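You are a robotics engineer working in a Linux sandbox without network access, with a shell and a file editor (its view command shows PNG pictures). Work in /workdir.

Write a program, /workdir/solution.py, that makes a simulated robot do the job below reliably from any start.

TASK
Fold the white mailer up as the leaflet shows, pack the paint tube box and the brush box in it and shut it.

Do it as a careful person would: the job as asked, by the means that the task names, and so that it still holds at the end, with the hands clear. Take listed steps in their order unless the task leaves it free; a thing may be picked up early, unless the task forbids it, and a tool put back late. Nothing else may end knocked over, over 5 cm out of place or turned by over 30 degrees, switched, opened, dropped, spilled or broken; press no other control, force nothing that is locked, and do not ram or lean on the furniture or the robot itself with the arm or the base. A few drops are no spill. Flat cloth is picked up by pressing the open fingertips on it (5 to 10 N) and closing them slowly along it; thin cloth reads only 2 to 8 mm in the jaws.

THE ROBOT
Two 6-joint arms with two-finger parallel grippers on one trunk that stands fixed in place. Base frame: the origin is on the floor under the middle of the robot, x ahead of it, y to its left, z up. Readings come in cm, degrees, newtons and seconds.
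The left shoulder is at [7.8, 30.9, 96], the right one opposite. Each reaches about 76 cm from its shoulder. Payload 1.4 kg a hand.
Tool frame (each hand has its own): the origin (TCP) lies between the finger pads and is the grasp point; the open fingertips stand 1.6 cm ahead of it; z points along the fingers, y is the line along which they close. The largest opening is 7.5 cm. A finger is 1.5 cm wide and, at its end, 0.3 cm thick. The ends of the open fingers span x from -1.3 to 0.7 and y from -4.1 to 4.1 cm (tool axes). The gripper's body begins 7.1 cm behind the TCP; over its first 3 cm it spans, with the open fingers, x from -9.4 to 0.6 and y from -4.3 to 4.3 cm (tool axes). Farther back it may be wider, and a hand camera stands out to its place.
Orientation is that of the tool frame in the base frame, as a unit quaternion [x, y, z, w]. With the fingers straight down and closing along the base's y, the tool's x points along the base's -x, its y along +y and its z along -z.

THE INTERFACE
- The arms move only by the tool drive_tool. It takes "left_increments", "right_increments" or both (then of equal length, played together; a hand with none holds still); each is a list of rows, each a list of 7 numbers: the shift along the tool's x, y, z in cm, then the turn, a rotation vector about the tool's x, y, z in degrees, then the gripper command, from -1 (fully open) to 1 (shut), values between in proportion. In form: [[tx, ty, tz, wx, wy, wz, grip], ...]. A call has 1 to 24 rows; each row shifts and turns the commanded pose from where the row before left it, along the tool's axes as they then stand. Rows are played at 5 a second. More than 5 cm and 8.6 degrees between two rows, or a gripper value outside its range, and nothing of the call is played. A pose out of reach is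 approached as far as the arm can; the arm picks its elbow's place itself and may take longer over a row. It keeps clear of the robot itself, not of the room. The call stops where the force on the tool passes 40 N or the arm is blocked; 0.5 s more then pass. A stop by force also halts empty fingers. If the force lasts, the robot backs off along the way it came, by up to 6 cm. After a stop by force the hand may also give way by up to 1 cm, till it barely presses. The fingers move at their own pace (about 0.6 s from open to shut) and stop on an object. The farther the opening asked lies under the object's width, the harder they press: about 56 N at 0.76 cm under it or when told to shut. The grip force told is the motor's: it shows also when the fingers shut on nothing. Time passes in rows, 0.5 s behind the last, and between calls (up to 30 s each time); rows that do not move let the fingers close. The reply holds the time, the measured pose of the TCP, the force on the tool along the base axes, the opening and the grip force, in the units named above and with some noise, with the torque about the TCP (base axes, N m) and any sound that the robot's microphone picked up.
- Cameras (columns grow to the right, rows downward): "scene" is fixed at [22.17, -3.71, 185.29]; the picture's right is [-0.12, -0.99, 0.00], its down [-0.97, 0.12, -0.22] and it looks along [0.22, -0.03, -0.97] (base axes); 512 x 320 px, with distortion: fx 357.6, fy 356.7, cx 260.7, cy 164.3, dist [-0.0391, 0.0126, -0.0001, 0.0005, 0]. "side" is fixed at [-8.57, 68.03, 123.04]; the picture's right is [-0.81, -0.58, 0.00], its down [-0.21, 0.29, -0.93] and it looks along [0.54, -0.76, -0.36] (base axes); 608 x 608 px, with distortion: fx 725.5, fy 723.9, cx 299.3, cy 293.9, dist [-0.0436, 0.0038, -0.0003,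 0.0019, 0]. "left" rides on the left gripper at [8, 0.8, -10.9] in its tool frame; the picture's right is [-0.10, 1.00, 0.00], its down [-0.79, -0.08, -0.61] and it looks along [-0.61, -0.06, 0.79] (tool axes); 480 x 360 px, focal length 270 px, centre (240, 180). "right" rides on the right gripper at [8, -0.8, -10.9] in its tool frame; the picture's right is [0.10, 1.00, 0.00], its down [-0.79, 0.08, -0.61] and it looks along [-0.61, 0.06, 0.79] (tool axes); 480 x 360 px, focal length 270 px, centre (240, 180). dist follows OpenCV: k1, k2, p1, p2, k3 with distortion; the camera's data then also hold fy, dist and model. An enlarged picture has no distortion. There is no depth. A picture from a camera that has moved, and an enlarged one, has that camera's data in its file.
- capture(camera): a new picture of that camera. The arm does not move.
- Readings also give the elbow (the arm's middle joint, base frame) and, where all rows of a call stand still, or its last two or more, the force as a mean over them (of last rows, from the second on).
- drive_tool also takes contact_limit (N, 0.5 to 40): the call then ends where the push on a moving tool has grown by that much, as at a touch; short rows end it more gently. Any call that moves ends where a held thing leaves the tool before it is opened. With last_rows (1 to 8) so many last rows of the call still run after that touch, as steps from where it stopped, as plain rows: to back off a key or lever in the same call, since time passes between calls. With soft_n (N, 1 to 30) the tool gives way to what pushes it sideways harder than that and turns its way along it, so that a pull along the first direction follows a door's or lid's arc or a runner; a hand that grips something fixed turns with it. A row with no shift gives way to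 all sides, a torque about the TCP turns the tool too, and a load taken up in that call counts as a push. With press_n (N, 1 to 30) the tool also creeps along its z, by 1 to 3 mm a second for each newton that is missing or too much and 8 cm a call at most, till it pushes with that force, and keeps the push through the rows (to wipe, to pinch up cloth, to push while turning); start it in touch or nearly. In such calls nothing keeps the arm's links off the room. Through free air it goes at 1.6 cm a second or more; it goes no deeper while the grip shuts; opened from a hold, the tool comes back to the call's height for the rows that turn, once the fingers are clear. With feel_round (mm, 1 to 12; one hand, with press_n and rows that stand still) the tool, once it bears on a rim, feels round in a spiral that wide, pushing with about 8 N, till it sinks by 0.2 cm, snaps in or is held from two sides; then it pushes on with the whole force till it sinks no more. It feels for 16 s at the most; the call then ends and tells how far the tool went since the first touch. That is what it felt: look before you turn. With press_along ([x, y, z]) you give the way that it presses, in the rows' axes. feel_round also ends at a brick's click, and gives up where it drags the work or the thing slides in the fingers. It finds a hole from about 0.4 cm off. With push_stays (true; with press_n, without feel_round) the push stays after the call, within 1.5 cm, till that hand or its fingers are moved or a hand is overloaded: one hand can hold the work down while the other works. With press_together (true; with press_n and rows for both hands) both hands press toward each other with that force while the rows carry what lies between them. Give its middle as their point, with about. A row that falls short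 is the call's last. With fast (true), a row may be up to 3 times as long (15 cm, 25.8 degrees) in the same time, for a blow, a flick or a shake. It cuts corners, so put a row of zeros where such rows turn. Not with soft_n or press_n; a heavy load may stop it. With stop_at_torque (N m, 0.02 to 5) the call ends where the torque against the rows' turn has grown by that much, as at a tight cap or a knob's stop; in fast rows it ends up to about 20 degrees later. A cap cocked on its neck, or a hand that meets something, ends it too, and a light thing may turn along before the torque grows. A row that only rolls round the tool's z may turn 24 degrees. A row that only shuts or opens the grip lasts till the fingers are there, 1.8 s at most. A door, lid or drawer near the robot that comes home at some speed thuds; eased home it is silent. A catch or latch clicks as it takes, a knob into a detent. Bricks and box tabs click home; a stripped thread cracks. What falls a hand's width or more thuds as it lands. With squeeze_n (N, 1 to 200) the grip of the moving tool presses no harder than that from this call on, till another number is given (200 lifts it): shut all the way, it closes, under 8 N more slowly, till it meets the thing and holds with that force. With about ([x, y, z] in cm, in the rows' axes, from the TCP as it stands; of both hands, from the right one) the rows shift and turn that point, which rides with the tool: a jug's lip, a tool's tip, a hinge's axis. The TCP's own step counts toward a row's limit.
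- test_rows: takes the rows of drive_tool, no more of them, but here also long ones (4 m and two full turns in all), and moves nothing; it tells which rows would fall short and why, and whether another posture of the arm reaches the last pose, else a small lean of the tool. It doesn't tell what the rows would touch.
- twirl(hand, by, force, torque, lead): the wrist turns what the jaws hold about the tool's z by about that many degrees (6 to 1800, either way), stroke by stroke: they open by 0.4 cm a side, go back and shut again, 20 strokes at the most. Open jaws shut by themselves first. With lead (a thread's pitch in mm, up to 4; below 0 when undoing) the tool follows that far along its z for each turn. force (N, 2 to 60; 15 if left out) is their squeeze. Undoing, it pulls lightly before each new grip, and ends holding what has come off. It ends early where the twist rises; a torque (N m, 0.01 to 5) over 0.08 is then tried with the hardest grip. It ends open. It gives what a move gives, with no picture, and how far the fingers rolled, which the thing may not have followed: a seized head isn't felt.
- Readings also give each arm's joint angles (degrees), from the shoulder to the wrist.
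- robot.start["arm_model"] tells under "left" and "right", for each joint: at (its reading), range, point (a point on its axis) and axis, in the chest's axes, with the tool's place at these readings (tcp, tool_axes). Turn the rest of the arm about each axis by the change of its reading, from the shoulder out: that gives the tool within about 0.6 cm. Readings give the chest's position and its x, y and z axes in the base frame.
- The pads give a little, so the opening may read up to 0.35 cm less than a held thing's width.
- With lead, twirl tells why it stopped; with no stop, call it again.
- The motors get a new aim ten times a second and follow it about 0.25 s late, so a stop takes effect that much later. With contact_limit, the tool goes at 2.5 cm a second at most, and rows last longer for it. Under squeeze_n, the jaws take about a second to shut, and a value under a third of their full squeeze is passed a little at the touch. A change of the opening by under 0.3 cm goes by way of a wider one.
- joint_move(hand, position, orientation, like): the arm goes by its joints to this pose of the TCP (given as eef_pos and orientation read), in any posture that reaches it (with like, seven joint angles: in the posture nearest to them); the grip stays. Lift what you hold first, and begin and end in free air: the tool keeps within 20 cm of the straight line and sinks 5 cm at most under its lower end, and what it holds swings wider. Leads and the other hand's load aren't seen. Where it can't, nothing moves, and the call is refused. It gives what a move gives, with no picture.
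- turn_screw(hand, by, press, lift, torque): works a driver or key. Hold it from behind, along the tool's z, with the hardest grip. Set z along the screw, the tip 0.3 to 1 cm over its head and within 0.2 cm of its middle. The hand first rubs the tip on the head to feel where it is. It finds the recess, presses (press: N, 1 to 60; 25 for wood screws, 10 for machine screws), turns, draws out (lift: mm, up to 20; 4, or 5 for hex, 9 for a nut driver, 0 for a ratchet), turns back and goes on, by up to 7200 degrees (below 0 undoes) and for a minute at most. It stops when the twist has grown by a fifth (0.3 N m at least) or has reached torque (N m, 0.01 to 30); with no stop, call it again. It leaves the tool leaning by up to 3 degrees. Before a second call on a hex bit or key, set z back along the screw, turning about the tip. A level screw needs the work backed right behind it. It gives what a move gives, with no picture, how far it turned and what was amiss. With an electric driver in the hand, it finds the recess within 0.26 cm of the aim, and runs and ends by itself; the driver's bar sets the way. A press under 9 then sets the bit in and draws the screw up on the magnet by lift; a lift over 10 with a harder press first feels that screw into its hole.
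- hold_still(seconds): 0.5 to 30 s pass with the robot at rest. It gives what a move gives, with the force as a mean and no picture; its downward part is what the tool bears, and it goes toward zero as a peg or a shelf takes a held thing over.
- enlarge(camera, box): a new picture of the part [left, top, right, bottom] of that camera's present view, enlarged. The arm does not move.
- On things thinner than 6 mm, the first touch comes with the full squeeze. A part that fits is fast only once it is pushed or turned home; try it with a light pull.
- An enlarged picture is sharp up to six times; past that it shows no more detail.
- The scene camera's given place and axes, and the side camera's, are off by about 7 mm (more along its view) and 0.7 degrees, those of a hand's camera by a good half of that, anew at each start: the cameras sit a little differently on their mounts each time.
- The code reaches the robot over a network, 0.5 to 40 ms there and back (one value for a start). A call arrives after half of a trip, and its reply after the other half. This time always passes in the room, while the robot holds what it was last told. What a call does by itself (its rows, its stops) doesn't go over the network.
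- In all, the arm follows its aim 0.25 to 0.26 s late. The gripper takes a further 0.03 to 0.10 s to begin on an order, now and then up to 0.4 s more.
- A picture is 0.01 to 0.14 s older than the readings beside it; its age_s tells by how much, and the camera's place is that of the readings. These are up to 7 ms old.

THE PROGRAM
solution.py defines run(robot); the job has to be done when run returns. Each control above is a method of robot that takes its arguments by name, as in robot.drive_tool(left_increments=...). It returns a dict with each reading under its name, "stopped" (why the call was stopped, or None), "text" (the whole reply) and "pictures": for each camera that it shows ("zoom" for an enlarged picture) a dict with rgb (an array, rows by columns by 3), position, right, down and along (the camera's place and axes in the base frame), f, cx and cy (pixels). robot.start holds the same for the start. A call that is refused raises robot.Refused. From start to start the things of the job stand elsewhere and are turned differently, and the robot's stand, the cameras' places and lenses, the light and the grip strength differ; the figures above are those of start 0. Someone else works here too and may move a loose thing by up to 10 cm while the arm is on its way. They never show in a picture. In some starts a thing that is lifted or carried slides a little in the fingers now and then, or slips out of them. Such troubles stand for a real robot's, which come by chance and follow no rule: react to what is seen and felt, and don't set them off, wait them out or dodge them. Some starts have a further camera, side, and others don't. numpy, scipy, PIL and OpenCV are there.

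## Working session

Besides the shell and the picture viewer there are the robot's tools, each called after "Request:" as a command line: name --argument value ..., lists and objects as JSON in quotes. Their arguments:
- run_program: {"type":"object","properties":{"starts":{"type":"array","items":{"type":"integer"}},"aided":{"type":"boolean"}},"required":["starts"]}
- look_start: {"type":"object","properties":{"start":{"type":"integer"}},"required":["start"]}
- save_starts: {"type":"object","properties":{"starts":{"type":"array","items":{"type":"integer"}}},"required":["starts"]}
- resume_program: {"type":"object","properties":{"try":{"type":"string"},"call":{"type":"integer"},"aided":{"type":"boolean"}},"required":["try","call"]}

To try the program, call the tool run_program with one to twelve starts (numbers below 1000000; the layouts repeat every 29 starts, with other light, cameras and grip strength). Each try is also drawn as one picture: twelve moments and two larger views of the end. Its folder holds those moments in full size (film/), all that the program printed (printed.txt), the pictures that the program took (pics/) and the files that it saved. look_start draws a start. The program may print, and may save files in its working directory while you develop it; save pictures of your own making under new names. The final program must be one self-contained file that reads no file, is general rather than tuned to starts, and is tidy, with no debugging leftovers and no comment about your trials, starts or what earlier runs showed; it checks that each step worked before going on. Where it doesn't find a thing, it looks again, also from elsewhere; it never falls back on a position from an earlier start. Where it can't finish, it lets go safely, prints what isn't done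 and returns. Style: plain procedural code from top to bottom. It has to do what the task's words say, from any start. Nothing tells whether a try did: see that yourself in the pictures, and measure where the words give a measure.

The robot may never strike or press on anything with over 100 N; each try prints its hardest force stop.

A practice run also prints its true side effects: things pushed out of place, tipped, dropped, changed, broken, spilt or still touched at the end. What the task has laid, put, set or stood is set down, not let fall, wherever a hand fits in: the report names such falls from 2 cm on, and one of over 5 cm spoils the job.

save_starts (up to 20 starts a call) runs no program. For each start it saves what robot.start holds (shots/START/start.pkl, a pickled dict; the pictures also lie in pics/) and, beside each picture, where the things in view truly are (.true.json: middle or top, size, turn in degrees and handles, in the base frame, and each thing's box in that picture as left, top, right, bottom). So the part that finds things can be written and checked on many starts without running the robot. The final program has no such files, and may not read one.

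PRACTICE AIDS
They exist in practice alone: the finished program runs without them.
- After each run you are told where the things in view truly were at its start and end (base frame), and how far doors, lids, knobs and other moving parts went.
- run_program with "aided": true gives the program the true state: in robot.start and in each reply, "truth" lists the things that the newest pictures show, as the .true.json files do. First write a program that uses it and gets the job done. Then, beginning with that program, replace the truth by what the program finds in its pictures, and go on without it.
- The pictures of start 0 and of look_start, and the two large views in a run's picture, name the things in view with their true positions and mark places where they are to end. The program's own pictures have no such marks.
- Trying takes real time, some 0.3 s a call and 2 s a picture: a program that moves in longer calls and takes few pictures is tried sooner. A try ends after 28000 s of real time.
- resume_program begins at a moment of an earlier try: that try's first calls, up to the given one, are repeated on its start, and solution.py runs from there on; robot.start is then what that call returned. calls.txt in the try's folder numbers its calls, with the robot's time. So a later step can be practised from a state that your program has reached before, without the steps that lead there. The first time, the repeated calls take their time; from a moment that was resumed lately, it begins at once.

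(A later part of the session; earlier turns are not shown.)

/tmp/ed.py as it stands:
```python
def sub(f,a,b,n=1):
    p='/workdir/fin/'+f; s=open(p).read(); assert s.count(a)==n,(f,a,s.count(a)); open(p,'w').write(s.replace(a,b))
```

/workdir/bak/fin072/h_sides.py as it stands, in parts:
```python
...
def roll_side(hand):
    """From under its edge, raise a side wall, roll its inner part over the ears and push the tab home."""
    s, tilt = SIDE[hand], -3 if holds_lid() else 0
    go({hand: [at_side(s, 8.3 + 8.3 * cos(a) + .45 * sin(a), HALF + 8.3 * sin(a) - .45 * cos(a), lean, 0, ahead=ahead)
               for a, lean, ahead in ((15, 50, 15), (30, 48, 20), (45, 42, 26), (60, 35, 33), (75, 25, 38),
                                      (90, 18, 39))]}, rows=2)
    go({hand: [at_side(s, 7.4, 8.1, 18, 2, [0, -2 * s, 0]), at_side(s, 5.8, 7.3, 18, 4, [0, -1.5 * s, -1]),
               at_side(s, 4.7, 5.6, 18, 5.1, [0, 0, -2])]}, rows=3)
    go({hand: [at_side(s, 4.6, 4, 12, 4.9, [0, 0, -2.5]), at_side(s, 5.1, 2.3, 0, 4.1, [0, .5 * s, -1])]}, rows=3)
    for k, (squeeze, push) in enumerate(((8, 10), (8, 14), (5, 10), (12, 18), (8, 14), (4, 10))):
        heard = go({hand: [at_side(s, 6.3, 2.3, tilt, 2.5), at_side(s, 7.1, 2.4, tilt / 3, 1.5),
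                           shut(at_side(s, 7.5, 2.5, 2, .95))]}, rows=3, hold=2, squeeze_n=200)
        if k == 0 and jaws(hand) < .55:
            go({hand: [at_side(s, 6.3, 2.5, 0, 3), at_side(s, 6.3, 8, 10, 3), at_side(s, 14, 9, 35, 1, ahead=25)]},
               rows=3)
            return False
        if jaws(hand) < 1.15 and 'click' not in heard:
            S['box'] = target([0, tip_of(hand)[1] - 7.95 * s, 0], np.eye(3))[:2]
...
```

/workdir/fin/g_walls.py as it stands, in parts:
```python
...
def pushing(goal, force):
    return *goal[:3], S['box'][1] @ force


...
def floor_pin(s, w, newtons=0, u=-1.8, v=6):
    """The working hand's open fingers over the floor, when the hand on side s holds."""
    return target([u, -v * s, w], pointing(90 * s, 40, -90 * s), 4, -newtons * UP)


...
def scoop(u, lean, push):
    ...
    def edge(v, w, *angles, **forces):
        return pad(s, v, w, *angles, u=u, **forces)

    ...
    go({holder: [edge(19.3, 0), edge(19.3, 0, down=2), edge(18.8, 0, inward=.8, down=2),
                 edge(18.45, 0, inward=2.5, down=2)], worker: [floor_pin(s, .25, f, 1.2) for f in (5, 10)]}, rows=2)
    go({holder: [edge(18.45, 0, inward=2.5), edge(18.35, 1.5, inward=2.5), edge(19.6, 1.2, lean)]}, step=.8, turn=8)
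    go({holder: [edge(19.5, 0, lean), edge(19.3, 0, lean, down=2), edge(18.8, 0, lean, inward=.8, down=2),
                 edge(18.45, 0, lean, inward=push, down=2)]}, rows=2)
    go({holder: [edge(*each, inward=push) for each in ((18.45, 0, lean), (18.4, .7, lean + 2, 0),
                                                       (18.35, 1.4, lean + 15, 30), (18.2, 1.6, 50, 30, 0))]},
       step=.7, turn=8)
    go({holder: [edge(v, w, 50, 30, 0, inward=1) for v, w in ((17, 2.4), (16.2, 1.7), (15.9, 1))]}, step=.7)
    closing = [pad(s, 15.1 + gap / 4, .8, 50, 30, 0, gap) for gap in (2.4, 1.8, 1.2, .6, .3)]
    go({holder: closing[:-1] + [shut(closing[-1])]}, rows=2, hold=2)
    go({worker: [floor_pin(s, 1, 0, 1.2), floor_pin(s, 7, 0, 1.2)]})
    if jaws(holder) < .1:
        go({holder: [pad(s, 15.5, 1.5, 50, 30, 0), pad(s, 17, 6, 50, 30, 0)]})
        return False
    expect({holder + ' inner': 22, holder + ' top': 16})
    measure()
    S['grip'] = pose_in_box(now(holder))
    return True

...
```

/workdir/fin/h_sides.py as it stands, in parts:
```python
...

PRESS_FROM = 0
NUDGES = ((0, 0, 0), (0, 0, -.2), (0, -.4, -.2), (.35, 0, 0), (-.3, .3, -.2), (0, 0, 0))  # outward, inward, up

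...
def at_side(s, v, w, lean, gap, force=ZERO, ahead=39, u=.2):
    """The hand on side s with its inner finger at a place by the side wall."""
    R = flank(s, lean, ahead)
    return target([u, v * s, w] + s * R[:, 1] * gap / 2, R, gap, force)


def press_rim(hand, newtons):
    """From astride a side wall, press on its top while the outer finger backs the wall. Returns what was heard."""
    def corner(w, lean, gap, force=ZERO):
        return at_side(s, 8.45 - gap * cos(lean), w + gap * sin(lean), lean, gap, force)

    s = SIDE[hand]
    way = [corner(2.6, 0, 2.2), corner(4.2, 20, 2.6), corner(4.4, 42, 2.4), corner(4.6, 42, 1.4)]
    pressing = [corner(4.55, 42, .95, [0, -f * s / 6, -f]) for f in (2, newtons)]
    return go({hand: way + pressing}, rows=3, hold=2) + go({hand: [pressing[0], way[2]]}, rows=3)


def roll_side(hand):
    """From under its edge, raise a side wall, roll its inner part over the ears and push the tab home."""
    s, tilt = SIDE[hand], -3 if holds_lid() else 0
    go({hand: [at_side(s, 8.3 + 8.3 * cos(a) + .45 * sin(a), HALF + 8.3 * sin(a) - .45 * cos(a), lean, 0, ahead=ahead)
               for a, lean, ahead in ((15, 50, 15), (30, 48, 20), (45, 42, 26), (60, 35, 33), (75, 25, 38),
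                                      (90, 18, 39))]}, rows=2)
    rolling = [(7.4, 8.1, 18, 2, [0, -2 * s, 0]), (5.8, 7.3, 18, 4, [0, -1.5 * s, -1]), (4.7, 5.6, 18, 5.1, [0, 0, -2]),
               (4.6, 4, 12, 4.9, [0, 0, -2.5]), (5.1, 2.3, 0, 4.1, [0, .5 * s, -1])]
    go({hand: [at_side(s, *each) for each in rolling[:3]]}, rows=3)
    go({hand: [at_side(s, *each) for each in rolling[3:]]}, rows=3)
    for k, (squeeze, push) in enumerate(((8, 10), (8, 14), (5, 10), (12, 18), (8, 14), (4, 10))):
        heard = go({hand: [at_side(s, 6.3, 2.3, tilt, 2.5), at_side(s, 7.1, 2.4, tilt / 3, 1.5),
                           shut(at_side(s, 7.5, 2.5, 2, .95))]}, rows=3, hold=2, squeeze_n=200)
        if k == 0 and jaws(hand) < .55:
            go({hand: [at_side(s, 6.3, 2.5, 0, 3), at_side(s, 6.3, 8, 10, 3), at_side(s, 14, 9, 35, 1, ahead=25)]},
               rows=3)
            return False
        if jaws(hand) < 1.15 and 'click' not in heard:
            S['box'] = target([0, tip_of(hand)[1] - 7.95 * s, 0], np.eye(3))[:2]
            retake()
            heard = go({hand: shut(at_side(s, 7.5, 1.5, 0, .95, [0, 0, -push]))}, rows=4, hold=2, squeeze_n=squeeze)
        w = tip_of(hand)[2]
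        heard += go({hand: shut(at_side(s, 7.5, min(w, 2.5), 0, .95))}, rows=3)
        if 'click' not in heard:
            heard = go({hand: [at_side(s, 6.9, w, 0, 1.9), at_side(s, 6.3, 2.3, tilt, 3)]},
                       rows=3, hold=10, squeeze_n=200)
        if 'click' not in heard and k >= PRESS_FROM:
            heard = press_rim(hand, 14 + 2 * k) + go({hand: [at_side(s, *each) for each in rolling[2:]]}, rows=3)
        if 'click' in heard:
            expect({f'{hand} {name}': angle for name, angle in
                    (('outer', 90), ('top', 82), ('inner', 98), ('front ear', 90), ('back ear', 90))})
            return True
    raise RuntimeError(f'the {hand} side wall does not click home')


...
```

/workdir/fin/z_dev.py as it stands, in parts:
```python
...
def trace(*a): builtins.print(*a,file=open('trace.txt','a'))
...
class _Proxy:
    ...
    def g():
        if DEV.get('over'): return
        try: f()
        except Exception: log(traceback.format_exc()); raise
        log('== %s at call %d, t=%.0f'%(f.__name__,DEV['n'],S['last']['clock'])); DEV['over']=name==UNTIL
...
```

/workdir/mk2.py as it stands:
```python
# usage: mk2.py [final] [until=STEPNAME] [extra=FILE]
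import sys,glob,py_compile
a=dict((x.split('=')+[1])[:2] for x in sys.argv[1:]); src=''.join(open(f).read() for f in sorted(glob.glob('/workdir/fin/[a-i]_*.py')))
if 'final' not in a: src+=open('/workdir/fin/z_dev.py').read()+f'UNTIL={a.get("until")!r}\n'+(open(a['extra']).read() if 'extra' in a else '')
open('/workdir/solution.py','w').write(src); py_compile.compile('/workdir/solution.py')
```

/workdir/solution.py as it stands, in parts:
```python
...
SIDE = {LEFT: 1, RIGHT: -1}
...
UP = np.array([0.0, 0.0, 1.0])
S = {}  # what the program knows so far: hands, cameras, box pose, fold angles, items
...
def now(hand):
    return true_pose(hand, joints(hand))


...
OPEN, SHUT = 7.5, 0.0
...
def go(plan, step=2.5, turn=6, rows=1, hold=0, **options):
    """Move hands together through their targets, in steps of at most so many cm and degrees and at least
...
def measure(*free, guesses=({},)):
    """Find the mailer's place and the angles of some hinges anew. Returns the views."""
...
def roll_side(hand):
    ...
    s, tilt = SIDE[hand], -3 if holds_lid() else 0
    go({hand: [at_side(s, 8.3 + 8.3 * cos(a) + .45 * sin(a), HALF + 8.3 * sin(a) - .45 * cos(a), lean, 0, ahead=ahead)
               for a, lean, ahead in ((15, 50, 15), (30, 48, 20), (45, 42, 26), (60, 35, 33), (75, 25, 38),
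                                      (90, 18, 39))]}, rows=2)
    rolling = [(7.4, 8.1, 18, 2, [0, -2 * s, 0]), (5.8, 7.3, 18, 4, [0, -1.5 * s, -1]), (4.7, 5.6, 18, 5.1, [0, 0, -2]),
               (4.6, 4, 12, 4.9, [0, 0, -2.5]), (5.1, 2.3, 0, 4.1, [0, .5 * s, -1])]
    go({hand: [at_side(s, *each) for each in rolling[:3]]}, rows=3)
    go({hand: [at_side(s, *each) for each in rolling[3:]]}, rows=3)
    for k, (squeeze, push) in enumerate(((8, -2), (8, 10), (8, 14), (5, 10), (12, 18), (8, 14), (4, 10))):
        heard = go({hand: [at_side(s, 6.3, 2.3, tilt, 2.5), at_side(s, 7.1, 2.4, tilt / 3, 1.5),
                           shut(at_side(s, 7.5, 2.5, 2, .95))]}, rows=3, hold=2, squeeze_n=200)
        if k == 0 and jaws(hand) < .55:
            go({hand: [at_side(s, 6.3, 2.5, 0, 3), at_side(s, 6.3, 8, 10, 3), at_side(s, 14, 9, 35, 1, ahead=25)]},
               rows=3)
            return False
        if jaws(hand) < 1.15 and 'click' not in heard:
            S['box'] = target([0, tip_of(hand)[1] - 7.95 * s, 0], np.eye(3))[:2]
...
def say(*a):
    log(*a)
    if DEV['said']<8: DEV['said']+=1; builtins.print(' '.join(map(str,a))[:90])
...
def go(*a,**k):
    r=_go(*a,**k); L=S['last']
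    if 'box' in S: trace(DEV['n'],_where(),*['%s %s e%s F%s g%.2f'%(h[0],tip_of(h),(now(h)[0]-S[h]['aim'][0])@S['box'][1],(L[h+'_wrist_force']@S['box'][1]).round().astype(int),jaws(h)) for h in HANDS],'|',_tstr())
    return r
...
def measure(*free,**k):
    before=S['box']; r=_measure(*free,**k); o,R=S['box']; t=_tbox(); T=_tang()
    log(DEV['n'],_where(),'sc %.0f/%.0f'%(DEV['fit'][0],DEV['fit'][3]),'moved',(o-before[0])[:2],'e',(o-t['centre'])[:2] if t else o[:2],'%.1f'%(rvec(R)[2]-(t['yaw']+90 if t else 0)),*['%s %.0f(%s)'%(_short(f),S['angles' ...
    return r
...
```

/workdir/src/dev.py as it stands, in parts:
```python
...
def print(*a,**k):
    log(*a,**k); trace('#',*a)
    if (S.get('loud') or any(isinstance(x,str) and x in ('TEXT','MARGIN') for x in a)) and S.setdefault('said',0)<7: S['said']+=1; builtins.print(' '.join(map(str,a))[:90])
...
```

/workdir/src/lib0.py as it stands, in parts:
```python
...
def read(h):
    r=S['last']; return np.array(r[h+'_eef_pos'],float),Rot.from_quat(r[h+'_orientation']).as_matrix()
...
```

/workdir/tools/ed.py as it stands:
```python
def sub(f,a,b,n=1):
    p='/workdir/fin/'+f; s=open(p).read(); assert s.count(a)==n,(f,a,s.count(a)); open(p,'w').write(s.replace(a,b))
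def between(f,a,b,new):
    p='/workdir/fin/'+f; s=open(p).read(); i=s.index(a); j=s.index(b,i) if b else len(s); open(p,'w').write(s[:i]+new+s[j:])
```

```bash
cd /workdir && cat > /tmp/e1.py <<'EOF'
exec(open('/workdir/tools/ed.py').read())
between('g_walls.py',"    go({holder: [edge(v, w, 50, 30, 0, inward=1)","    go({worker: [floor_pin(s, 1, 0, 1.2), floor_pin(s, 7",'''    go({holder: [edge(v, w, 50, 30, 0, inward=1) for v, w in ((17, 2.4), (16.3, 1.8), (16, 1.1))]}, step=.7)
    reached = now(holder)[0], S[holder]['aim'][1]
    go({holder: [pushing((*reached, gap), [0, -1.5 * s, 0]) for gap in (2.4, 1.8, 1.2, .6, SHUT)]}, rows=2, hold=2)
''')
between('h_sides.py','def press_rim(','def roll_side(','''def stays_in(hand):
    """Whether the inner part of the side wall between the open fingers is seen to stay against the outer part."""
    names = [f'{hand} {name}' for name in ('outer', 'top', 'inner')]
    measure(*names, guesses=[dict(zip(names, angles)) for angles in ((86, 65, 87), (85, 64, 75), (90, 76, 103))])
    return sum(S['angles'][name] for name in names) > 258


def press_rim(hand, newtons):
    """From astride a side wall, press on its top. Returns what was heard."""
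    s = SIDE[hand]
    above = [at_side(s, 6.3, 6.8, 0, 3), at_side(s, 7.7, 6.8, 0, .5)]
    heard = go({hand: above + [at_side(s, 7.7, 5.7, 0, .5, -f * UP) for f in (1, newtons)]}, rows=3, hold=2)
    return heard + go({hand: above[::-1]}, rows=3)


''')
between('h_sides.py','    rolling = [','    for k, (squeeze','''    go({hand: [at_side(s, 7.4, 8.1, 18, 2, [0, -2 * s, 0]), at_side(s, 5.8, 7.3, 18, 4, [0, -1.5 * s, -1]),
               at_side(s, 4.7, 5.6, 18, 5.1, [0, 0, -2])]}, rows=3)
    go({hand: [at_side(s, 4.6, 4, 12, 4.9, [0, 0, -2.5]), at_side(s, 5.1, 2.3, 0, 4.1, [0, .5 * s, -1])]}, rows=3)
''')
between('h_sides.py',"        if 'click' not in heard and k >= PRESS_FROM","        if 'click' in heard:",'''        if 'click' not in heard and k >= 2 and stays_in(hand):
            heard = press_rim(hand, 14 + 2 * k) + go({hand: at_side(s, 6.3, 2.3, tilt, 3)}, rows=4)
''')
sub('h_sides.py',"PRESS_FROM = 0\n","")
sub('h_sides.py',"(12, 18), (8, 14), (4, 10))","(12, 18), (8, 14), (4, 10), (14, 24), (8, 14))")
EOF
python3 /tmp/e1.py; python3 mk2.py "until=roll the other side wall" && python3 - <<'EOF'
s=open('/workdir/solution.py').read()
s=s.replace('enumerate(((8, 10), (8, 14), (5, 10)','enumerate(((8, -2), (8, 10), (8, 14), (5, 10)')
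s=s.replace("        if 'click' not in heard and k >= 2 and stays_in(hand):","        if 'click' in heard: go({hand: [at_side(s, 6.9, w, 0, 1.9), at_side(s, 6.3, 2.3, tilt, 3)]}, rows=3, squeeze_n=200)\n        say('stays', 'click' in heard, stays_in(hand))\n        if 'click' not in heard and k >= 2 and stays_in(hand):")
open('/workdir/solution.py','w').write(s)
EOF
```

```text
(no output)
```

Request:
run_program --starts '[74,89,76,64]' --aided true

```text
start 74: the program ran to its end; ended at 364 s after 230 calls; force stops 0; side effects: mailer left side is still touched; mailer left inner is still touched; picture: runs/074_start74/film.png
truly, at the start (base frame, cm): white mailer middle [46.7, 13.9, 74.1], turned -108.0 degrees; paint tube box middle [63.0, -9.7, 76.0], turned -144.0 degrees; white mailer inside top [47.1, 13.8, 74.3], turned -108.0 degrees; brush box middle [63.8, 34.2, 75.5], turned 6.0 degrees; white mailer left front ear middle [43.4, 25.3, 74.1], turned to -0.0 degrees (shut 90.0, open 0.0); white mailer left inner wall middle [51.8, 29.4, 74.1], turned to -0.0 degrees (shut 90.0, open 0.0)
truly, at the end (base frame, cm): white mailer middle [38.9, 9.9, 74.4], turned -81.0 degrees; paint tube box middle [53.6, -36.1, 76.0], turned -179.0 degrees; white mailer inside top [39.3, 10.0, 74.6], turned -81.0 degrees; brush box middle [53.5, 48.5, 75.5], turned 0.0 degrees; white mailer left inner wall middle [37.7, 17.6, 76.8], turned to 96.9 degrees (shut 90.0, open 0.0); white mailer right inner wall middle [40.1, 2.4, 77.3], turned to 100.2 degrees (shut 90.0, open 0.0); white mailer left outer wall middle [37.6, 18.2, 76.6], turned to 89.5 degrees (shut 90.0, open 0.0); white mailer right outer wall middle [40.2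, 1.7, 77.2], turned to 89.4 degrees (shut 90.0, open 0.0); white mailer right wall top middle [40.1, 2.1, 79.7], turned to 78.8 degrees (shut 90.0, open 0.0); white mailer left wall top middle [37.6, 18.0, 79.1], turned to 83.6 degrees (shut 90.0, open 0.0); white mailer right front ear middle [37.2, 1.6, 77.3], turned to 89.2 degrees (shut 90.0, open 0.0); white mailer left front ear middle [34.7, 17.4, 76.7], turned to 89.2 degrees (shut 90.0, open 0.0); white mailer left back ear middle [40.3, 18.3, 76.6], turned to 89.3 degrees (shut 90.0, open 0.0); white mailer right back ear middle [42.8, 2.5, 77.1], turned to 89.3 degrees (shut 90.0, open 0.0); white mailer right lid wing middle [45.3, 2.2, 83.8], turned to 0.4 degrees (shut 90.0, open 0.0); white mailer left lid wing middle [42.5, 19.8, 83.3], turned to 1.2 degrees (shut 90.0, open 0.0)
truly, parts that move: white mailer left front ear turns from 90 (shut) to 0 (open) degrees: -0 at the start, -9.1 to 172 on the way, 89.2 at the end; white mailer left inner wall turns from 90 (shut) to 0 (open) degrees: -0 at the start, -0 to 115.5 on the way, 96.9 at the end; white mailer front wall turns from 90 (shut) to 0 (open) degrees: 0 at the start, 0 to 140.9 on the way, 79.4 at the end; white mailer right front ear turns from 90 (shut) to 0 (open) degrees: -0 at the start, -1 to 172 on the way, 89.2 at the end; white mailer left outer wall turns from 90 (shut) to 0 (open) degrees: -0 at the start, -0 to 90.1 on the way, 89.5 at the end; white mailer left wall top turns from 90 (shut) to 0 (open) degrees: -0 at the start, -0 to 89.7 on the way, 83.6 at the end; white mailer right outer wall turns from 90 (shut) to 0 (open) degrees: -0 at the start, -1 to 90.7 on the way, 89.4 at the end; white mailer right inner wall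 turns from 90 (shut) to 0 (open) degrees: 0 at the start, 0 to 111.9 on the way, 100.2 at the end
stays False False
stays False False
stays True False
stays False False
stays False False
stays True False
The mailer is folded, packed and shut.

start 89: the program ran to its end; ended at 385 s after 253 calls; force stops 0; side effects: mailer left side is still touched; mailer left inner is still touched; picture: runs/074_start89/film.png
truly, at the start (base frame, cm): white mailer middle [48.6, 7.9, 74.1], turned -111.0 degrees; paint tube box middle [59.6, -8.8, 76.0], turned -159.0 degrees; white mailer inside top [48.9, 7.8, 74.3], turned -111.0 degrees; brush box middle [48.8, 35.7, 75.5], turned -42.0 degrees; white mailer right inner wall middle [42.8, -7.3, 74.1], turned to -0.0 degrees (shut 90.0, open 0.0); white mailer right wall top middle [43.8, -4.8, 74.1], turned to -0.0 degrees (shut 90.0, open 0.0); white mailer left front ear middle [45.8, 19.5, 74.1], turned to -0.0 degrees (shut 90.0, open 0.0)
truly, at the end (base frame, cm): white mailer middle [40.5, 10.5, 74.3], turned -81.0 degrees; paint tube box middle [55.5, -35.1, 76.0], turned -179.0 degrees; white mailer inside top [40.9, 10.6, 74.5], turned -81.0 degrees; brush box middle [55.1, 40.6, 75.5], turned 0.0 degrees; white mailer right outer wall middle [41.9, 2.3, 77.0], turned to 89.5 degrees (shut 90.0, open 0.0); white mailer right inner wall middle [41.7, 3.0, 77.1], turned to 99.7 degrees (shut 90.0, open 0.0); white mailer left outer wall middle [39.1, 18.8, 76.6], turned to 89.5 degrees (shut 90.0, open 0.0); white mailer left inner wall middle [39.2, 18.2, 76.7], turned to 91.1 degrees (shut 90.0, open 0.0); white mailer left back ear middle [41.9, 18.9, 76.6], turned to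 89.3 degrees (shut 90.0, open 0.0); white mailer right front ear middle [39.2, 2.2, 76.8], turned to 89.3 degrees (shut 90.0, open 0.0); white mailer right wall top middle [41.8, 2.7, 79.4], turned to 79.3 degrees (shut 90.0, open 0.0); white mailer left wall top middle [39.2, 18.5, 79.1], turned to 89.5 degrees (shut 90.0, open 0.0); white mailer right back ear middle [44.5, 3.1, 76.9], turned to 89.3 degrees (shut 90.0, open 0.0); white mailer left front ear middle [36.6, 18.1, 76.5], turned to 89.3 degrees (shut 90.0, open 0.0); white mailer left lid wing middle [44.1, 20.3, 83.3], turned to 1.2 degrees (shut 90.0, open 0.0); white mailer right lid wing middle [47.0, 2.8, 83.6], turned to 0.4 degrees (shut 90.0, open 0.0)
truly, parts that move: white mailer right inner wall turns from 90 (shut) to 0 (open) degrees: -0 at the start, -0 to 112.5 on the way, 99.7 at the end; white mailer right wall top turns from 90 (shut) to 0 (open) degrees: -0 at the start, -0 to 96.4 on the way, 79.3 at the end; white mailer left front ear turns from 90 (shut) to 0 (open) degrees: -0 at the start, -14 to 172 on the way, 89.3 at the end; white mailer front wall turns from 90 (shut) to 0 (open) degrees: 0 at the start, 0 to 143.2 on the way, 88.4 at the end; white mailer right front ear turns from 90 (shut) to 0 (open) degrees: -0 at the start, -0.9 to 172 on the way, 89.3 at the end; white mailer left outer wall turns from 90 (shut) to 0 (open) degrees: -0 at the start, -0 to 90.4 on the way, 89.5 at the end; white mailer left wall top turns from 90 (shut) to 0 (open) degrees: -0 at the start, -0 to 97 on the way, 89.5 at the end; white mailer right outer wall turns from 90 (shut) to 0 (open) degrees: -0 at the start, -1.8 to 90.6 on the way, 89.5 at the end
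stays False False
stays False False
stays True False
stays False True
stays False False
stays False True
stays False False
stays True False
The mailer is folded, packed and shut.

start 76: the program ran to its end; ended at 375 s after 241 calls; force stops 0; side effects: mailer right side is still touched; mailer right inner is still touched; picture: runs/074_start76/film.png
truly, at the start (base frame, cm): white mailer middle [33.4, 14.0, 74.1], turned -117.0 degrees; paint tube box middle [56.4, -4.9, 76.0], turned -140.0 degrees; white mailer inside top [33.8, 13.8, 74.3], turned -117.0 degrees; brush box middle [54.0, 27.9, 75.5], turned -34.0 degrees; white mailer left front ear middle [32.0, 25.8, 74.1], turned to -0.0 degrees (shut 90.0, open 0.0); white mailer left outer wall middle [38.4, 23.6, 74.1], turned to -0.0 degrees (shut 90.0, open 0.0); white mailer front wall middle [27.4, 17.1, 74.1], turned to 0.0 degrees (shut 90.0, open 0.0); white mailer left wall top middle [39.7, 26.1, 74.1], turned to -0.0 degrees (shut 90.0, open 0.0); white mailer left inner wall middle [40.9, 28.5, 74.1], turned to -0.0 degrees (shut 90.0, open 0.0); white mailer left back ear middle [43.9, 19.7, 74.1], turned to 0.0 degrees (shut 90.0, open 0.0); white mailer back wall middle [39.5, 10.8, 74.1], turned to -0.0 degrees (shut 90.0, open 0.0); white mailer right front ear middle [23.0, 8.3, 74.1], turned to -0.0 degrees (shut 90.0, open 0.0); white mailer right outer wall middle [28.5, 4.4, 74.1], turned to -0.0 degrees (shut 90.0, open 0.0); white mailer left lid wing middle [49.6, 15.7, 74.1], turned to 0.0 degrees (shut 90.0, open 0.0); white mailer lid middle [45.5, 7.8, 74.1], turned to -0.0 degrees (shut 90.0, open 0.0); white mailer right back ear middle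 [34.9, 2.2, 74.1], turned to 0.0 degrees (shut 90.0, open 0.0)
truly, at the end (base frame, cm): white mailer middle [39.0, -9.6, 74.4], turned -99.0 degrees; paint tube box middle [49.9, -35.4, 76.0], turned -180.0 degrees; white mailer inside top [39.4, -9.7, 74.6], turned -99.0 degrees; brush box middle [49.8, 46.7, 75.5], turned 0.0 degrees; white mailer right inner wall middle [37.8, -17.3, 76.8], turned to 96.8 degrees (shut 90.0, open 0.0); white mailer right outer wall middle [37.7, -17.9, 76.6], turned to 89.5 degrees (shut 90.0, open 0.0); white mailer left outer wall middle [40.3, -1.4, 77.2], turned to 89.5 degrees (shut 90.0, open 0.0); white mailer left inner wall middle [40.2, -2.1, 77.3], turned to 100.3 degrees (shut 90.0, open 0.0); white mailer right wall top middle [37.7, -17.7, 79.1], turned to 83.8 degrees (shut 90.0, open 0.0); white mailer left front ear middle [37.4, -1.3, 77.2], turned to 89.2 degrees (shut 90.0, open 0.0); white mailer right back ear middle [40.4, -18.0, 76.6], turned to 89.3 degrees (shut 90.0, open 0.0); white mailer right front ear middle [34.9, -17.1, 76.7], turned to 89.3 degrees (shut 90.0, open 0.0); white mailer left wall top middle [40.3, -1.8, 79.7], turned to 78.7 degrees (shut 90.0, open 0.0); white mailer left back ear middle [42.9, -2.2, 77.1], turned to 89.3 degrees (shut 90.0, open 0.0); white mailer right lid wing middle [42.4, -19.5, 83.3], turned to 0.4 degrees (shut 90.0, open 0.0); white mailer left lid wing middle [45.2, -1.9, 83.9], turned to 1.0 degrees (shut 90.0, open 0.0)
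truly, parts that move: white mailer left front ear turns from 90 (shut) to 0 (open) degrees: -0 at the start, -8.4 to 172 on the way, 89.2 at the end; white mailer left outer wall turns from 90 (shut) to 0 (open) degrees: -0 at the start, -1.9 to 90.7 on the way, 89.5 at the end; white mailer front wall turns from 90 (shut) to 0 (open) degrees: 0 at the start, 0 to 140.6 on the way, 82.2 at the end; white mailer left wall top turns from 90 (shut) to 0 (open) degrees: -0 at the start, -0 to 92.4 on the way, 78.7 at the end; white mailer left inner wall turns from 90 (shut) to 0 (open) degrees: -0 at the start, -0 to 112.3 on the way, 100.3 at the end; white mailer left back ear turns from 90 (shut) to 0 (open) degrees: 0 at the start, -11.6 to 172 on the way, 89.3 at the end; white mailer back wall turns from 90 (shut) to 0 (open) degrees: -0 at the start, -0 to 141.8 on the way, 86.3 at the end; white mailer right front ear turns from 90 (shut) to 0 (open) degrees: -0 at the start, -8.4 to 172 on the way, 89.3 at the end
stays False False
stays False False
stays True True
stays False False
stays False False
stays True False
The mailer is folded, packed and shut.

start 64: the program ran to its end; ended at 359 s after 232 calls; force stops 0; side effects: mailer right side is still touched; mailer right inner is still touched; picture: runs/074_start64/film.png
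truly, at the start (base frame, cm): white mailer middle [45.8, -4.6, 74.1], turned -67.0 degrees; paint tube box middle [63.4, -13.4, 76.0], turned -169.0 degrees; white mailer inside top [46.1, -4.4, 74.3], turned -67.0 degrees; brush box middle [42.8, 20.2, 75.5], turned -27.0 degrees; white mailer front wall middle [39.5, -7.3, 74.1], turned to 0.0 degrees (shut 90.0, open 0.0); white mailer right front ear middle [43.5, -16.3, 74.1], turned to -0.0 degrees (shut 90.0, open 0.0); white mailer left front ear middle [35.7, 1.8, 74.1], turned to -0.0 degrees (shut 90.0, open 0.0); white mailer right outer wall middle [50.0, -14.5, 74.1], turned to -0.0 degrees (shut 90.0, open 0.0); white mailer right wall top middle [51.1, -17.0, 74.1], turned to -0.0 degrees (shut 90.0, open 0.0); white mailer right inner wall middle [52.2, -19.5, 74.1], turned to 0.0 degrees (shut 90.0, open 0.0); white mailer left outer wall middle [41.5, 5.4, 74.1], turned to -0.0 degrees (shut 90.0, open 0.0); white mailer left wall top middle [40.4, 7.9, 74.1], turned to -0.0 degrees (shut 90.0, open 0.0); white mailer right back ear middle [55.8, -11.0, 74.1], turned to 0.0 degrees (shut 90.0, open 0.0); white mailer back wall middle [52.1, -1.8, 74.1], turned to -0.0 degrees (shut 90.0, open 0.0); white mailer left inner wall middle [39.3, 10.4, 74.1], turned to -0.0 degrees (shut 90.0, open 0.0); measuring jug middle [67.0, 70.0, 98.2], turned 100.0 degrees
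truly, at the end (base frame, cm): white mailer middle [37.8, -9.9, 74.2], turned -98.0 degrees; paint tube box middle [53.6, -36.2, 76.0], turned -179.0 degrees; white mailer inside top [38.2, -9.9, 74.4], turned -98.0 degrees; brush box middle [54.6, 35.5, 75.5], turned 1.0 degrees; white mailer right outer wall middle [36.7, -18.2, 76.6], turned to 89.5 degrees (shut 90.0, open 0.0); white mailer left inner wall middle [38.8, -2.3, 77.0], turned to 98.6 degrees (shut 90.0, open 0.0); white mailer left outer wall middle [38.9, -1.6, 76.8], turned to 89.4 degrees (shut 90.0, open 0.0); white mailer right inner wall middle [36.8, -17.5, 76.7], turned to 90.1 degrees (shut 90.0, open 0.0); white mailer left wall top middle [38.9, -2.0, 79.3], turned to 80.4 degrees (shut 90.0, open 0.0); white mailer left front ear middle [36.3, -1.6, 76.6], turned to 89.3 degrees (shut 90.0, open 0.0); white mailer right back ear middle [39.6, -18.2, 76.7], turned to 89.2 degrees (shut 90.0, open 0.0); white mailer right front ear middle [34.2, -17.5, 76.5], turned to 89.3 degrees (shut 90.0, open 0.0); white mailer right wall top middle [36.7, -17.9, 79.0], turned to 90.6 degrees (shut 90.0, open 0.0); white mailer left back ear middle [41.7, -2.3, 76.9], turned to 89.3 degrees (shut 90.0, open 0.0); white mailer left lid wing middle [44.5, -1.9, 83.4], turned to 1.0 degrees (shut 90.0, open 0.0); white mailer right lid wing middle [42.1, -19.6, 83.2], turned to 1.3 degrees (shut 90.0, open 0.0)
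truly, parts that move: white mailer front wall turns from 90 (shut) to 0 (open) degrees: 0 at the start, 0 to 147 on the way, 89.6 at the end; white mailer right front ear turns from 90 (shut) to 0 (open) degrees: -0 at the start, -24.2 to 172 on the way, 89.3 at the end; white mailer left front ear turns from 90 (shut) to 0 (open) degrees: -0 at the start, -10.1 to 172 on the way, 89.3 at the end; white mailer right outer wall turns from 90 (shut) to 0 (open) degrees: -0 at the start, -0 to 90.6 on the way, 89.5 at the end; white mailer right wall top turns from 90 (shut) to 0 (open) degrees: -0 at the start, -0 to 91.8 on the way, 90.6 at the end; white mailer right inner wall turns from 90 (shut) to 0 (open) degrees: 0 at the start, 0 to 116.6 on the way, 90.1 at the end; white mailer left outer wall turns from 90 (shut) to 0 (open) degrees: -0 at the start, -0.8 to 90.6 on the way, 89.4 at the end; white mailer left wall top turns from 90 (shut) to 0 (open) degrees: -0 at the start, -0 to 91.3 on the way, 80.4 at the end
stays False True
stays False True
stays False True
stays False False
stays True False
The mailer is folded, packed and shut.
```

```bash
cd /workdir && for s in 74 89 76 64; do echo == $s; grep -E "stays_in" runs/074_start$s/log.txt | cut -d'|' -f1 | cut -c1-150; done; grep -E "roll_side|press_rim|click" runs/074_start64/trace.txt | head -24 | cut -c1-220;  ls runs/074_start64/*stays*
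```

```text
== 74
149 stays_in:3 sc 82/2 moved [0.  0.2] e [0.2 0.5] -0.0 Lout 93(87) Ltop 65(62) Lin 87(86) 
156 stays_in:3 sc 91/2 moved [0.1 0.3] e [0.3 0.5] -0.1 Lout 95(90) Ltop 65(79) Lin 87(100) 
163 stays_in:3 sc 86/1 moved [-0.   0.3] e [0.3 0.5] -0.2 Lout 94(89) Ltop 65(82) Lin 87(98) 
216 stays_in:3 sc 86/0 moved [-0.4  0. ] e [0.5 0.4] -0.2 Rout 89(88) Rtop 65(65) Rin 87(89) 
223 stays_in:3 sc 89/0 moved [-0.2  0. ] e [0.5 0.4] 0.2 Rout 90(88) Rtop 65(64) Rin 87(96) 
230 stays_in:3 sc 92/0 moved [-0.1  0.1] e [0.5 0.5] -0.0 Rout 91(89) Rtop 65(79) Rin 87(100) 
== 89
152 stays_in:3 sc 82/3 moved [0.  0.3] e [-1.4 -0.6] 0.1 Lout 94(87) Ltop 65(66) Lin 87(84) 
159 stays_in:3 sc 80/3 moved [-0.1 -0.2] e [-1.4 -1.1] 0.1 Lout 90(90) Ltop 65(76) Lin 87(102) 
166 stays_in:3 sc 91/3 moved [-0.  -0.2] e [-1.4 -1.1] 0.0 Lout 90(89) Ltop 65(82) Lin 87(97) 
219 stays_in:3 sc 102/1 moved [-0.4 -0.3] e [-1.1 -0.7] -0.2 Rout 95(88) Rtop 76(65) Rin 103(96) 
226 stays_in:3 sc 122/0 moved [-0.2 -0.1] e [-1.2 -0.5] 0.4 Rout 89(90) Rtop 65(73) Rin 87(106) 
233 stays_in:3 sc 119/0 moved [-0.1 -0.1] e [-1.1 -0.6] -0.6 Rout 89(90) Rtop 76(77) Rin 103(102) 
236 stays_in:3 sc 118/0 moved [ 0.  -0.1] e [-1.1 -0.7] -0.9 Rout 92(90) Rtop 65(77) Rin 87(102) 
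243 stays_in:3 sc 121/0 moved [-0.1 -0.1] e [-1.2 -0.5] -0.7 Rout 89(90) Rtop 65(78) Rin 87(101) 
246 stays_in:3 sc 128/0 moved [0. 0.] e [-1.2 -0.5] -0.6 Rout 89(90) Rtop 65(78) Rin 87(101) 
253 stays_in:3 sc 120/0 moved [-0.1 -0.1] e [-1.2 -0.5] 0.1 Rout 89(90) Rtop 65(79) Rin 87(100) 
== 76
158 stays_in:3 sc 116/1 moved [-0.2  0.3] e [-0.3 -0. ] -0.3 Rout 84(87) Rtop 65(63) Rin 87(85) 
165 stays_in:3 sc 114/1 moved [-0.1  0.3] e [-0.2 -0.1] -0.5 Rout 83(86) Rtop 65(62) Rin 87(86) 
172 stays_in:3 sc 114/1 moved [-0.1  0.3] e [-0.3 -0.1] -0.4 Rout 89(89) Rtop 76(81) Rin 103(98) 
227 stays_in:3 sc 55/8 moved [-0.7 -0. ] e [-0.1 -0.6] -0.3 Lout 88(88) Ltop 65(69) Lin 87(92) 
234 stays_in:3 sc 56/8 moved [-0.3 -0.1] e [-0.1 -0.6] -0.9 Lout 87(90) Ltop 65(72) Lin 87(107) 
241 stays_in:3 sc 56/9 moved [-0.2 -0.2] e [-0.2 -0.7] -0.9 Lout 87(90) Ltop 65(79) Lin 87(100) 
== 64
153 stays_in:3 sc 100/3 moved [0.  0.3] e [-0.3  1. ] 0.2 Rout 91(87) Rtop 76(65) Rin 103(88) 
160 stays_in:3 sc 101/4 moved [-0.1  0.3] e [-0.3  1.2] 0.3 Rout 90(90) Rtop 76(77) Rin 103(102) 
167 stays_in:3 sc 100/4 moved [-0.1  0.3] e [-0.3  1.2] 0.4 Rout 89(90) Rtop 76(78) Rin 103(101) 
170 stays_in:3 sc 97/5 moved [-0.  0.] e [-0.3  1.2] 0.4 Rout 89(90) Rtop 76(78) Rin 103(101) 
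225 stays_in:3 sc 71/0 moved [-1.   0.6] e [-0.2  0.5] -0.7 Lout 89(88) Ltop 65(64) Lin 87(95) 
232 stays_in:3 sc 85/0 moved [-0.2  0.4] e [-0.3  0.4] -0.2 Lout 89(89) Ltop 65(80) Lin 87(99) 
144 roll_side:3 l [ 4.6  1.8 10.8] e[-0.1  0.3 -0.4] F[ 0  0 14] g0.22 r [ 0.4 -9.2  8.2] e[ 0.2 -0.4 -0.2] F[-2 -1  0] g0.03 | back=83 front=87 lid=5 Rbe=94 Rfe=92 Rin=5 Rout=80 Rtop=6 @41.4 10.4 y12 t0
145 roll_side:6 l [ 4.6  1.8 10.8] e[-0.1  0.3 -0.4] F[ 1 -2 14] g0.22 r [ 0.4 -7.1  4.9] e[0.2 0.1 0.1] F[0 0 2] g5.08 | back=83 front=87 lid=5 Rbe=94 Rfe=94 Rin=11 Rout=91 Rtop=84 @41.4 10.4 y12 t0
146 roll_side:8 l [ 4.6  1.8 10.8] e[-0.1  0.3 -0.4] F[ 0 -2 14] g0.22 r [ 0.4 -6.4  2.8] e[0.2 0.7 0.5] F[-1  0  1] g4.07 | back=83 front=87 lid=5 Rbe=92 Rfe=92 Rin=46 Rout=90 Rtop=92 @41.4 10.4 y12 t0
147 roll_side:10 l [ 4.6  1.8 10.8] e[-0.1  0.3 -0.4] F[ 2 -1 14] g0.22 r [ 0.6 -7.7  2.8] e[0.4 0.3 0.4] F[3 2 0] g0.81 | back=83 front=87 lid=5 Rbe=90 Rfe=90 Rin=114 Rout=90 Rtop=65 @41.5 10.5 y12 t0
148 roll_side:19 l [ 4.6  1.5 10.8] e[-0.1  0.3 -0.4] F[ 1  0 14] g0.22 r [ 0.5 -7.7  2.7] e[0.3 0.3 1.2] F[-3 -3  3] g0.89 | back=83 front=87 lid=5 Rbe=90 Rfe=90 Rin=113 Rout=90 Rtop=67 @41.5 10.5 y12 t0
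149 roll_side:21 l [ 4.6  1.5 10.8] e[-0.1  0.3 -0.4] F[ 2  0 13] g0.22 r [ 0.6 -7.9  2.8] e[0.4 0.1 0.3] F[ 0 -1 -1] g0.89 | back=83 front=87 lid=5 Rbe=90 Rfe=90 Rin=113 Rout=90 Rtop=67 @41.5 10.5 y12 t0
150 roll_side:23 l [ 4.6  1.5 10.8] e[-0.1  0.3 -0.4] F[ 1 -1 13] g0.22 r [ 0.4 -7.1  2.8] e[0.2 0.7 0.4] F[-1  0  2] g3.00 | back=83 front=87 lid=5 Rbe=89 Rfe=89 Rin=88 Rout=87 Rtop=65 @41.4 10.5 y12 t0
154 roll_side:10 l [ 4.5  1.2 10.8] e[-0.1  0.3 -0.4] F[ 1  0 14] g0.22 r [ 0.5 -8.1  2.7] e[ 0.3 -0.1  0.3] F[1 0 0] g0.85 | back=82 front=87 lid=5 Rbe=90 Rfe=90 Rin=117 Rout=90 Rtop=63 @41.4 10.5 y12 t0
155 roll_side:19 l [ 4.5  1.4 10.8] e[-0.1  0.3 -0.4] F[ 0 -2 14] g0.22 r [ 0.2 -7.7  2.2] e[-0.   0.2  0.7] F[-3 -2 13] g0.95 | back=82 front=87 lid=5 Rbe=90 Rfe=90 Rin=103 Rout=90 Rtop=77 @41.4 10.5 y12 t0
156 roll_side:21 l [ 4.5  1.3 10.8] e[-0.1  0.3 -0.4] F[ 1  1 14] g0.22 r [ 0.6 -8.   2.5] e[ 0.4 -0.1  0.4] F[-2 -1  3] g0.95 | back=82 front=87 lid=5 Rbe=90 Rfe=90 Rin=103 Rout=90 Rtop=78 @41.4 10.5 y12 t0
157 roll_side:23 l [ 4.5  1.4 10.8] e[-0.1  0.3 -0.4] F[ 1  0 13] g0.22 r [ 0.2 -7.3  2.5] e[-0.   0.5  0.1] F[-1  0  0] g3.02 | back=82 front=87 lid=5 Rbe=89 Rfe=89 Rin=102 Rout=90 Rtop=77 @41.4 10.5 y12 t0
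161 roll_side:10 l [ 4.5  1.  10.8] e[-0.1  0.3 -0.4] F[ 1 -1 13] g0.22 r [ 0.1 -8.2  2.3] e[-0.1 -0.2 -0.2] F[3 0 0] g0.81 | back=82 front=86 lid=6 Rbe=89 Rfe=89 Rin=109 Rout=90 Rtop=72 @41.4 10.5 y12 t0
162 roll_side:19 l [ 4.5  1.3 10.8] e[-0.1  0.3 -0.4] F[ 0 -1 14] g0.22 r [-0.3 -7.8  1. ] e[-0.5  0.2 -0.5] F[ 0 -1 13] g0.97 | back=82 front=86 lid=5 Rbe=90 Rfe=90 Rin=102 Rout=90 Rtop=78 @41.4 10.5 y12 t0
163 roll_side:21 l [ 4.5  1.3 10.8] e[-0.1  0.3 -0.4] F[ 2 -1 13] g0.22 r [ 0.1 -7.9  1.3] e[-0.1  0.1  0.4] F[-2 -1  5] g0.89 | back=82 front=86 lid=5 Rbe=90 Rfe=90 Rin=102 Rout=90 Rtop=79 @41.4 10.5 y12 t0
164 roll_side:23 l [ 4.5  1.3 10.8] e[-0.1  0.3 -0.4] F[ 1 -1 14] g0.22 r [ 0.  -7.4  2.3] e[-0.2  0.4 -0.1] F[1 1 0] g3.03 | back=82 front=86 lid=6 Rbe=89 Rfe=89 Rin=101 Rout=90 Rtop=78 @41.4 10.5 y12 t0
# 171 press_rim:4 TEXT ['heard: click']
171 press_rim:4 l [ 4.5  1.  10.8] e[-0.1  0.3 -0.4] F[ 0 -1 12] g0.22 r [-0.6 -7.7  5.3] e[-0.8  0.2 -0.4] F[-1 -1 20] g0.44 | back=82 front=86 lid=6 Rbe=89 Rfe=89 Rin=89 Rout=89 Rtop=91 @41.4 10.5 y12 t0
172 press_rim:5 l [ 4.5  1.  10.8] e[-0.1  0.3 -0.4] F[-1  0 13] g0.22 r [-0.  -7.5  6.5] e[-0.2  0.3 -0.3] F[-1 -1  0] g3.03 | back=82 front=86 lid=6 Rbe=89 Rfe=89 Rin=89 Rout=89 Rtop=90 @41.4 10.5 y12 t0
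173 roll_side:28 l [ 4.5  1.  10.8] e[-0.1  0.3 -0.4] F[ 0  0 13] g0.22 r [-0.1 -7.6  2.2] e[-0.3  0.2 -0.2] F[-2 -1  0] g3.03 | back=82 front=86 lid=6 Rbe=89 Rfe=89 Rin=89 Rout=89 Rtop=90 @41.4 10.5 y12 t0
216 roll_side:3 l [0.4 9.3 8.5] e[0.2 0.6 0.1] F[-1  1  0] g0.01 r [-0.  -8.   0.8] e[-0.9 -0.1 -0.7] F[ 2  0 10] g0.88 | Lbe=93 Lfe=92 Lin=15 Lout=69 Ltop=12 Rbe=89 Rfe=89 Rin=91 Rout=90 Rtop=90 @38.2 -10.3 y-8 t2
217 roll_side:6 l [0.6 6.9 5.2] e[ 0.4 -0.2  0.4] F[-1  0  2] g5.08 r [-0.  -8.   0.8] e[-1.  -0.1 -0.7] F[2 0 8] g0.88 | Lbe=93 Lfe=93 Lin=22 Lout=91 Ltop=61 Rbe=89 Rfe=89 Rin=91 Rout=89 Rtop=89 @38.2 -10.3 y-8 t1
218 roll_side:8 l [0.6 6.4 2.8] e[ 0.4 -0.8  0.5] F[-2  0  1] g4.08 r [-0.  -8.   0.8] e[-1.  -0.1 -0.7] F[3 0 8] g0.88 | back=82 Lbe=89 Lfe=92 Lin=46 Lout=88 Ltop=91 Rbe=89 Rfe=89 Rin=91 Rout=90 Rtop=89 @38.1 -10.3 y-8 
219 roll_side:10 l [0.5 7.5 2.7] e[ 0.3 -0.4  0.3] F[ 2 -6  0] g0.92 r [-0.1 -7.8  0.8] e[-1.1  0.1 -0.7] F[1 2 9] g0.89 | Lbe=89 Lfe=89 Lin=109 Lout=90 Ltop=71 Rbe=89 Rfe=89 Rin=91 Rout=89 Rtop=89 @38.0 -10.1 y-8 t0
220 roll_side:19 l [0.5 7.8 2.6] e[ 0.3 -0.2  1.1] F[-2  2  3] g0.96 r [-0.1 -7.4  0.8] e[-1.1  0.1 -0.7] F[ 1  0 10] g0.89 | Lbe=89 Lfe=89 Lin=107 Lout=90 Ltop=73 Rbe=89 Rfe=89 Rin=91 Rout=89 Rtop=89 @38.1 -10.1 y-8 t0
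runs/074_start64/d153_stays_in3.pkl
runs/074_start64/d160_stays_in3.pkl
runs/074_start64/d167_stays_in3.pkl
runs/074_start64/d170_stays_in3.pkl
runs/074_start64/d225_stays_in3.pkl
runs/074_start64/d232_stays_in3.pkl
```

```bash
cd /workdir && cat > /tmp/t.py <<'EOF'
import sys,re,glob
rows=[]
for d in sorted(glob.glob('runs/06[6-9]_*')+glob.glob('runs/07[0124]_*')):
    p=None;k=0; click=False
    for l in open(d+'/trace.txt'):
        if 'heard: click' in l: click=True
        m=re.match(r'\d+ roll_side:(\d+) l (\[.*?\]) e(\[.*?\]) F(\[.*?\]) g(\S+) r (\[.*?\]) e(\[.*?\]) F(\[.*?\]) g(\S+) \|(.*)@(\S+) (\S+)',l)
        if not m: continue
        w='L' if float(m[12])<0 else 'R'; o=0 if w=='L' else 4
        T=dict(x.split('=') for x in m[10].split()); f=lambda t:[float(x) for x in t[1:-1].split()]
        rec=(T.get(w+'top'),T.get(w+'in'),float(m[5+o]),f(m[2+o]),f(m[3+o]),f(m[4+o]))
        if m[1]=='3': k=0; click=False
        if m[1]=='10': p=rec; dd=None
        if m[1]=='19': dd=rec
        if m[1]=='21': r=rec
        if m[1]=='23' and dd and not click and rec[0] and int(rec[0])>58:
            rows.append((int(rec[1])+int(rec[0]),d[5:],k,'p%s d%s o%s/%s'%(p[0],dd[0],rec[0],rec[1]),'g %.2f %.2f %.2f'%(p[2],dd[2],r[2]),'dg %.2f'%(dd[2]-p[2]),'dw %.1f'%(dd[3][2]-p[3][2]),'ev %.1f'%rec[4][1],rec[5])); k+=1
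for r in sorted(rows): print(*r)
EOF
python3 /tmp/t.py
```

```text
Traceback (most recent call last):
  File "/tmp/t.py", line 5, in <module>
    for l in open(d+'/trace.txt'):
             ~~~~^^^^^^^^^^^^^^^^
FileNotFoundError: [Errno 2] No such file or directory: 'runs/067_start14/trace.txt'
```

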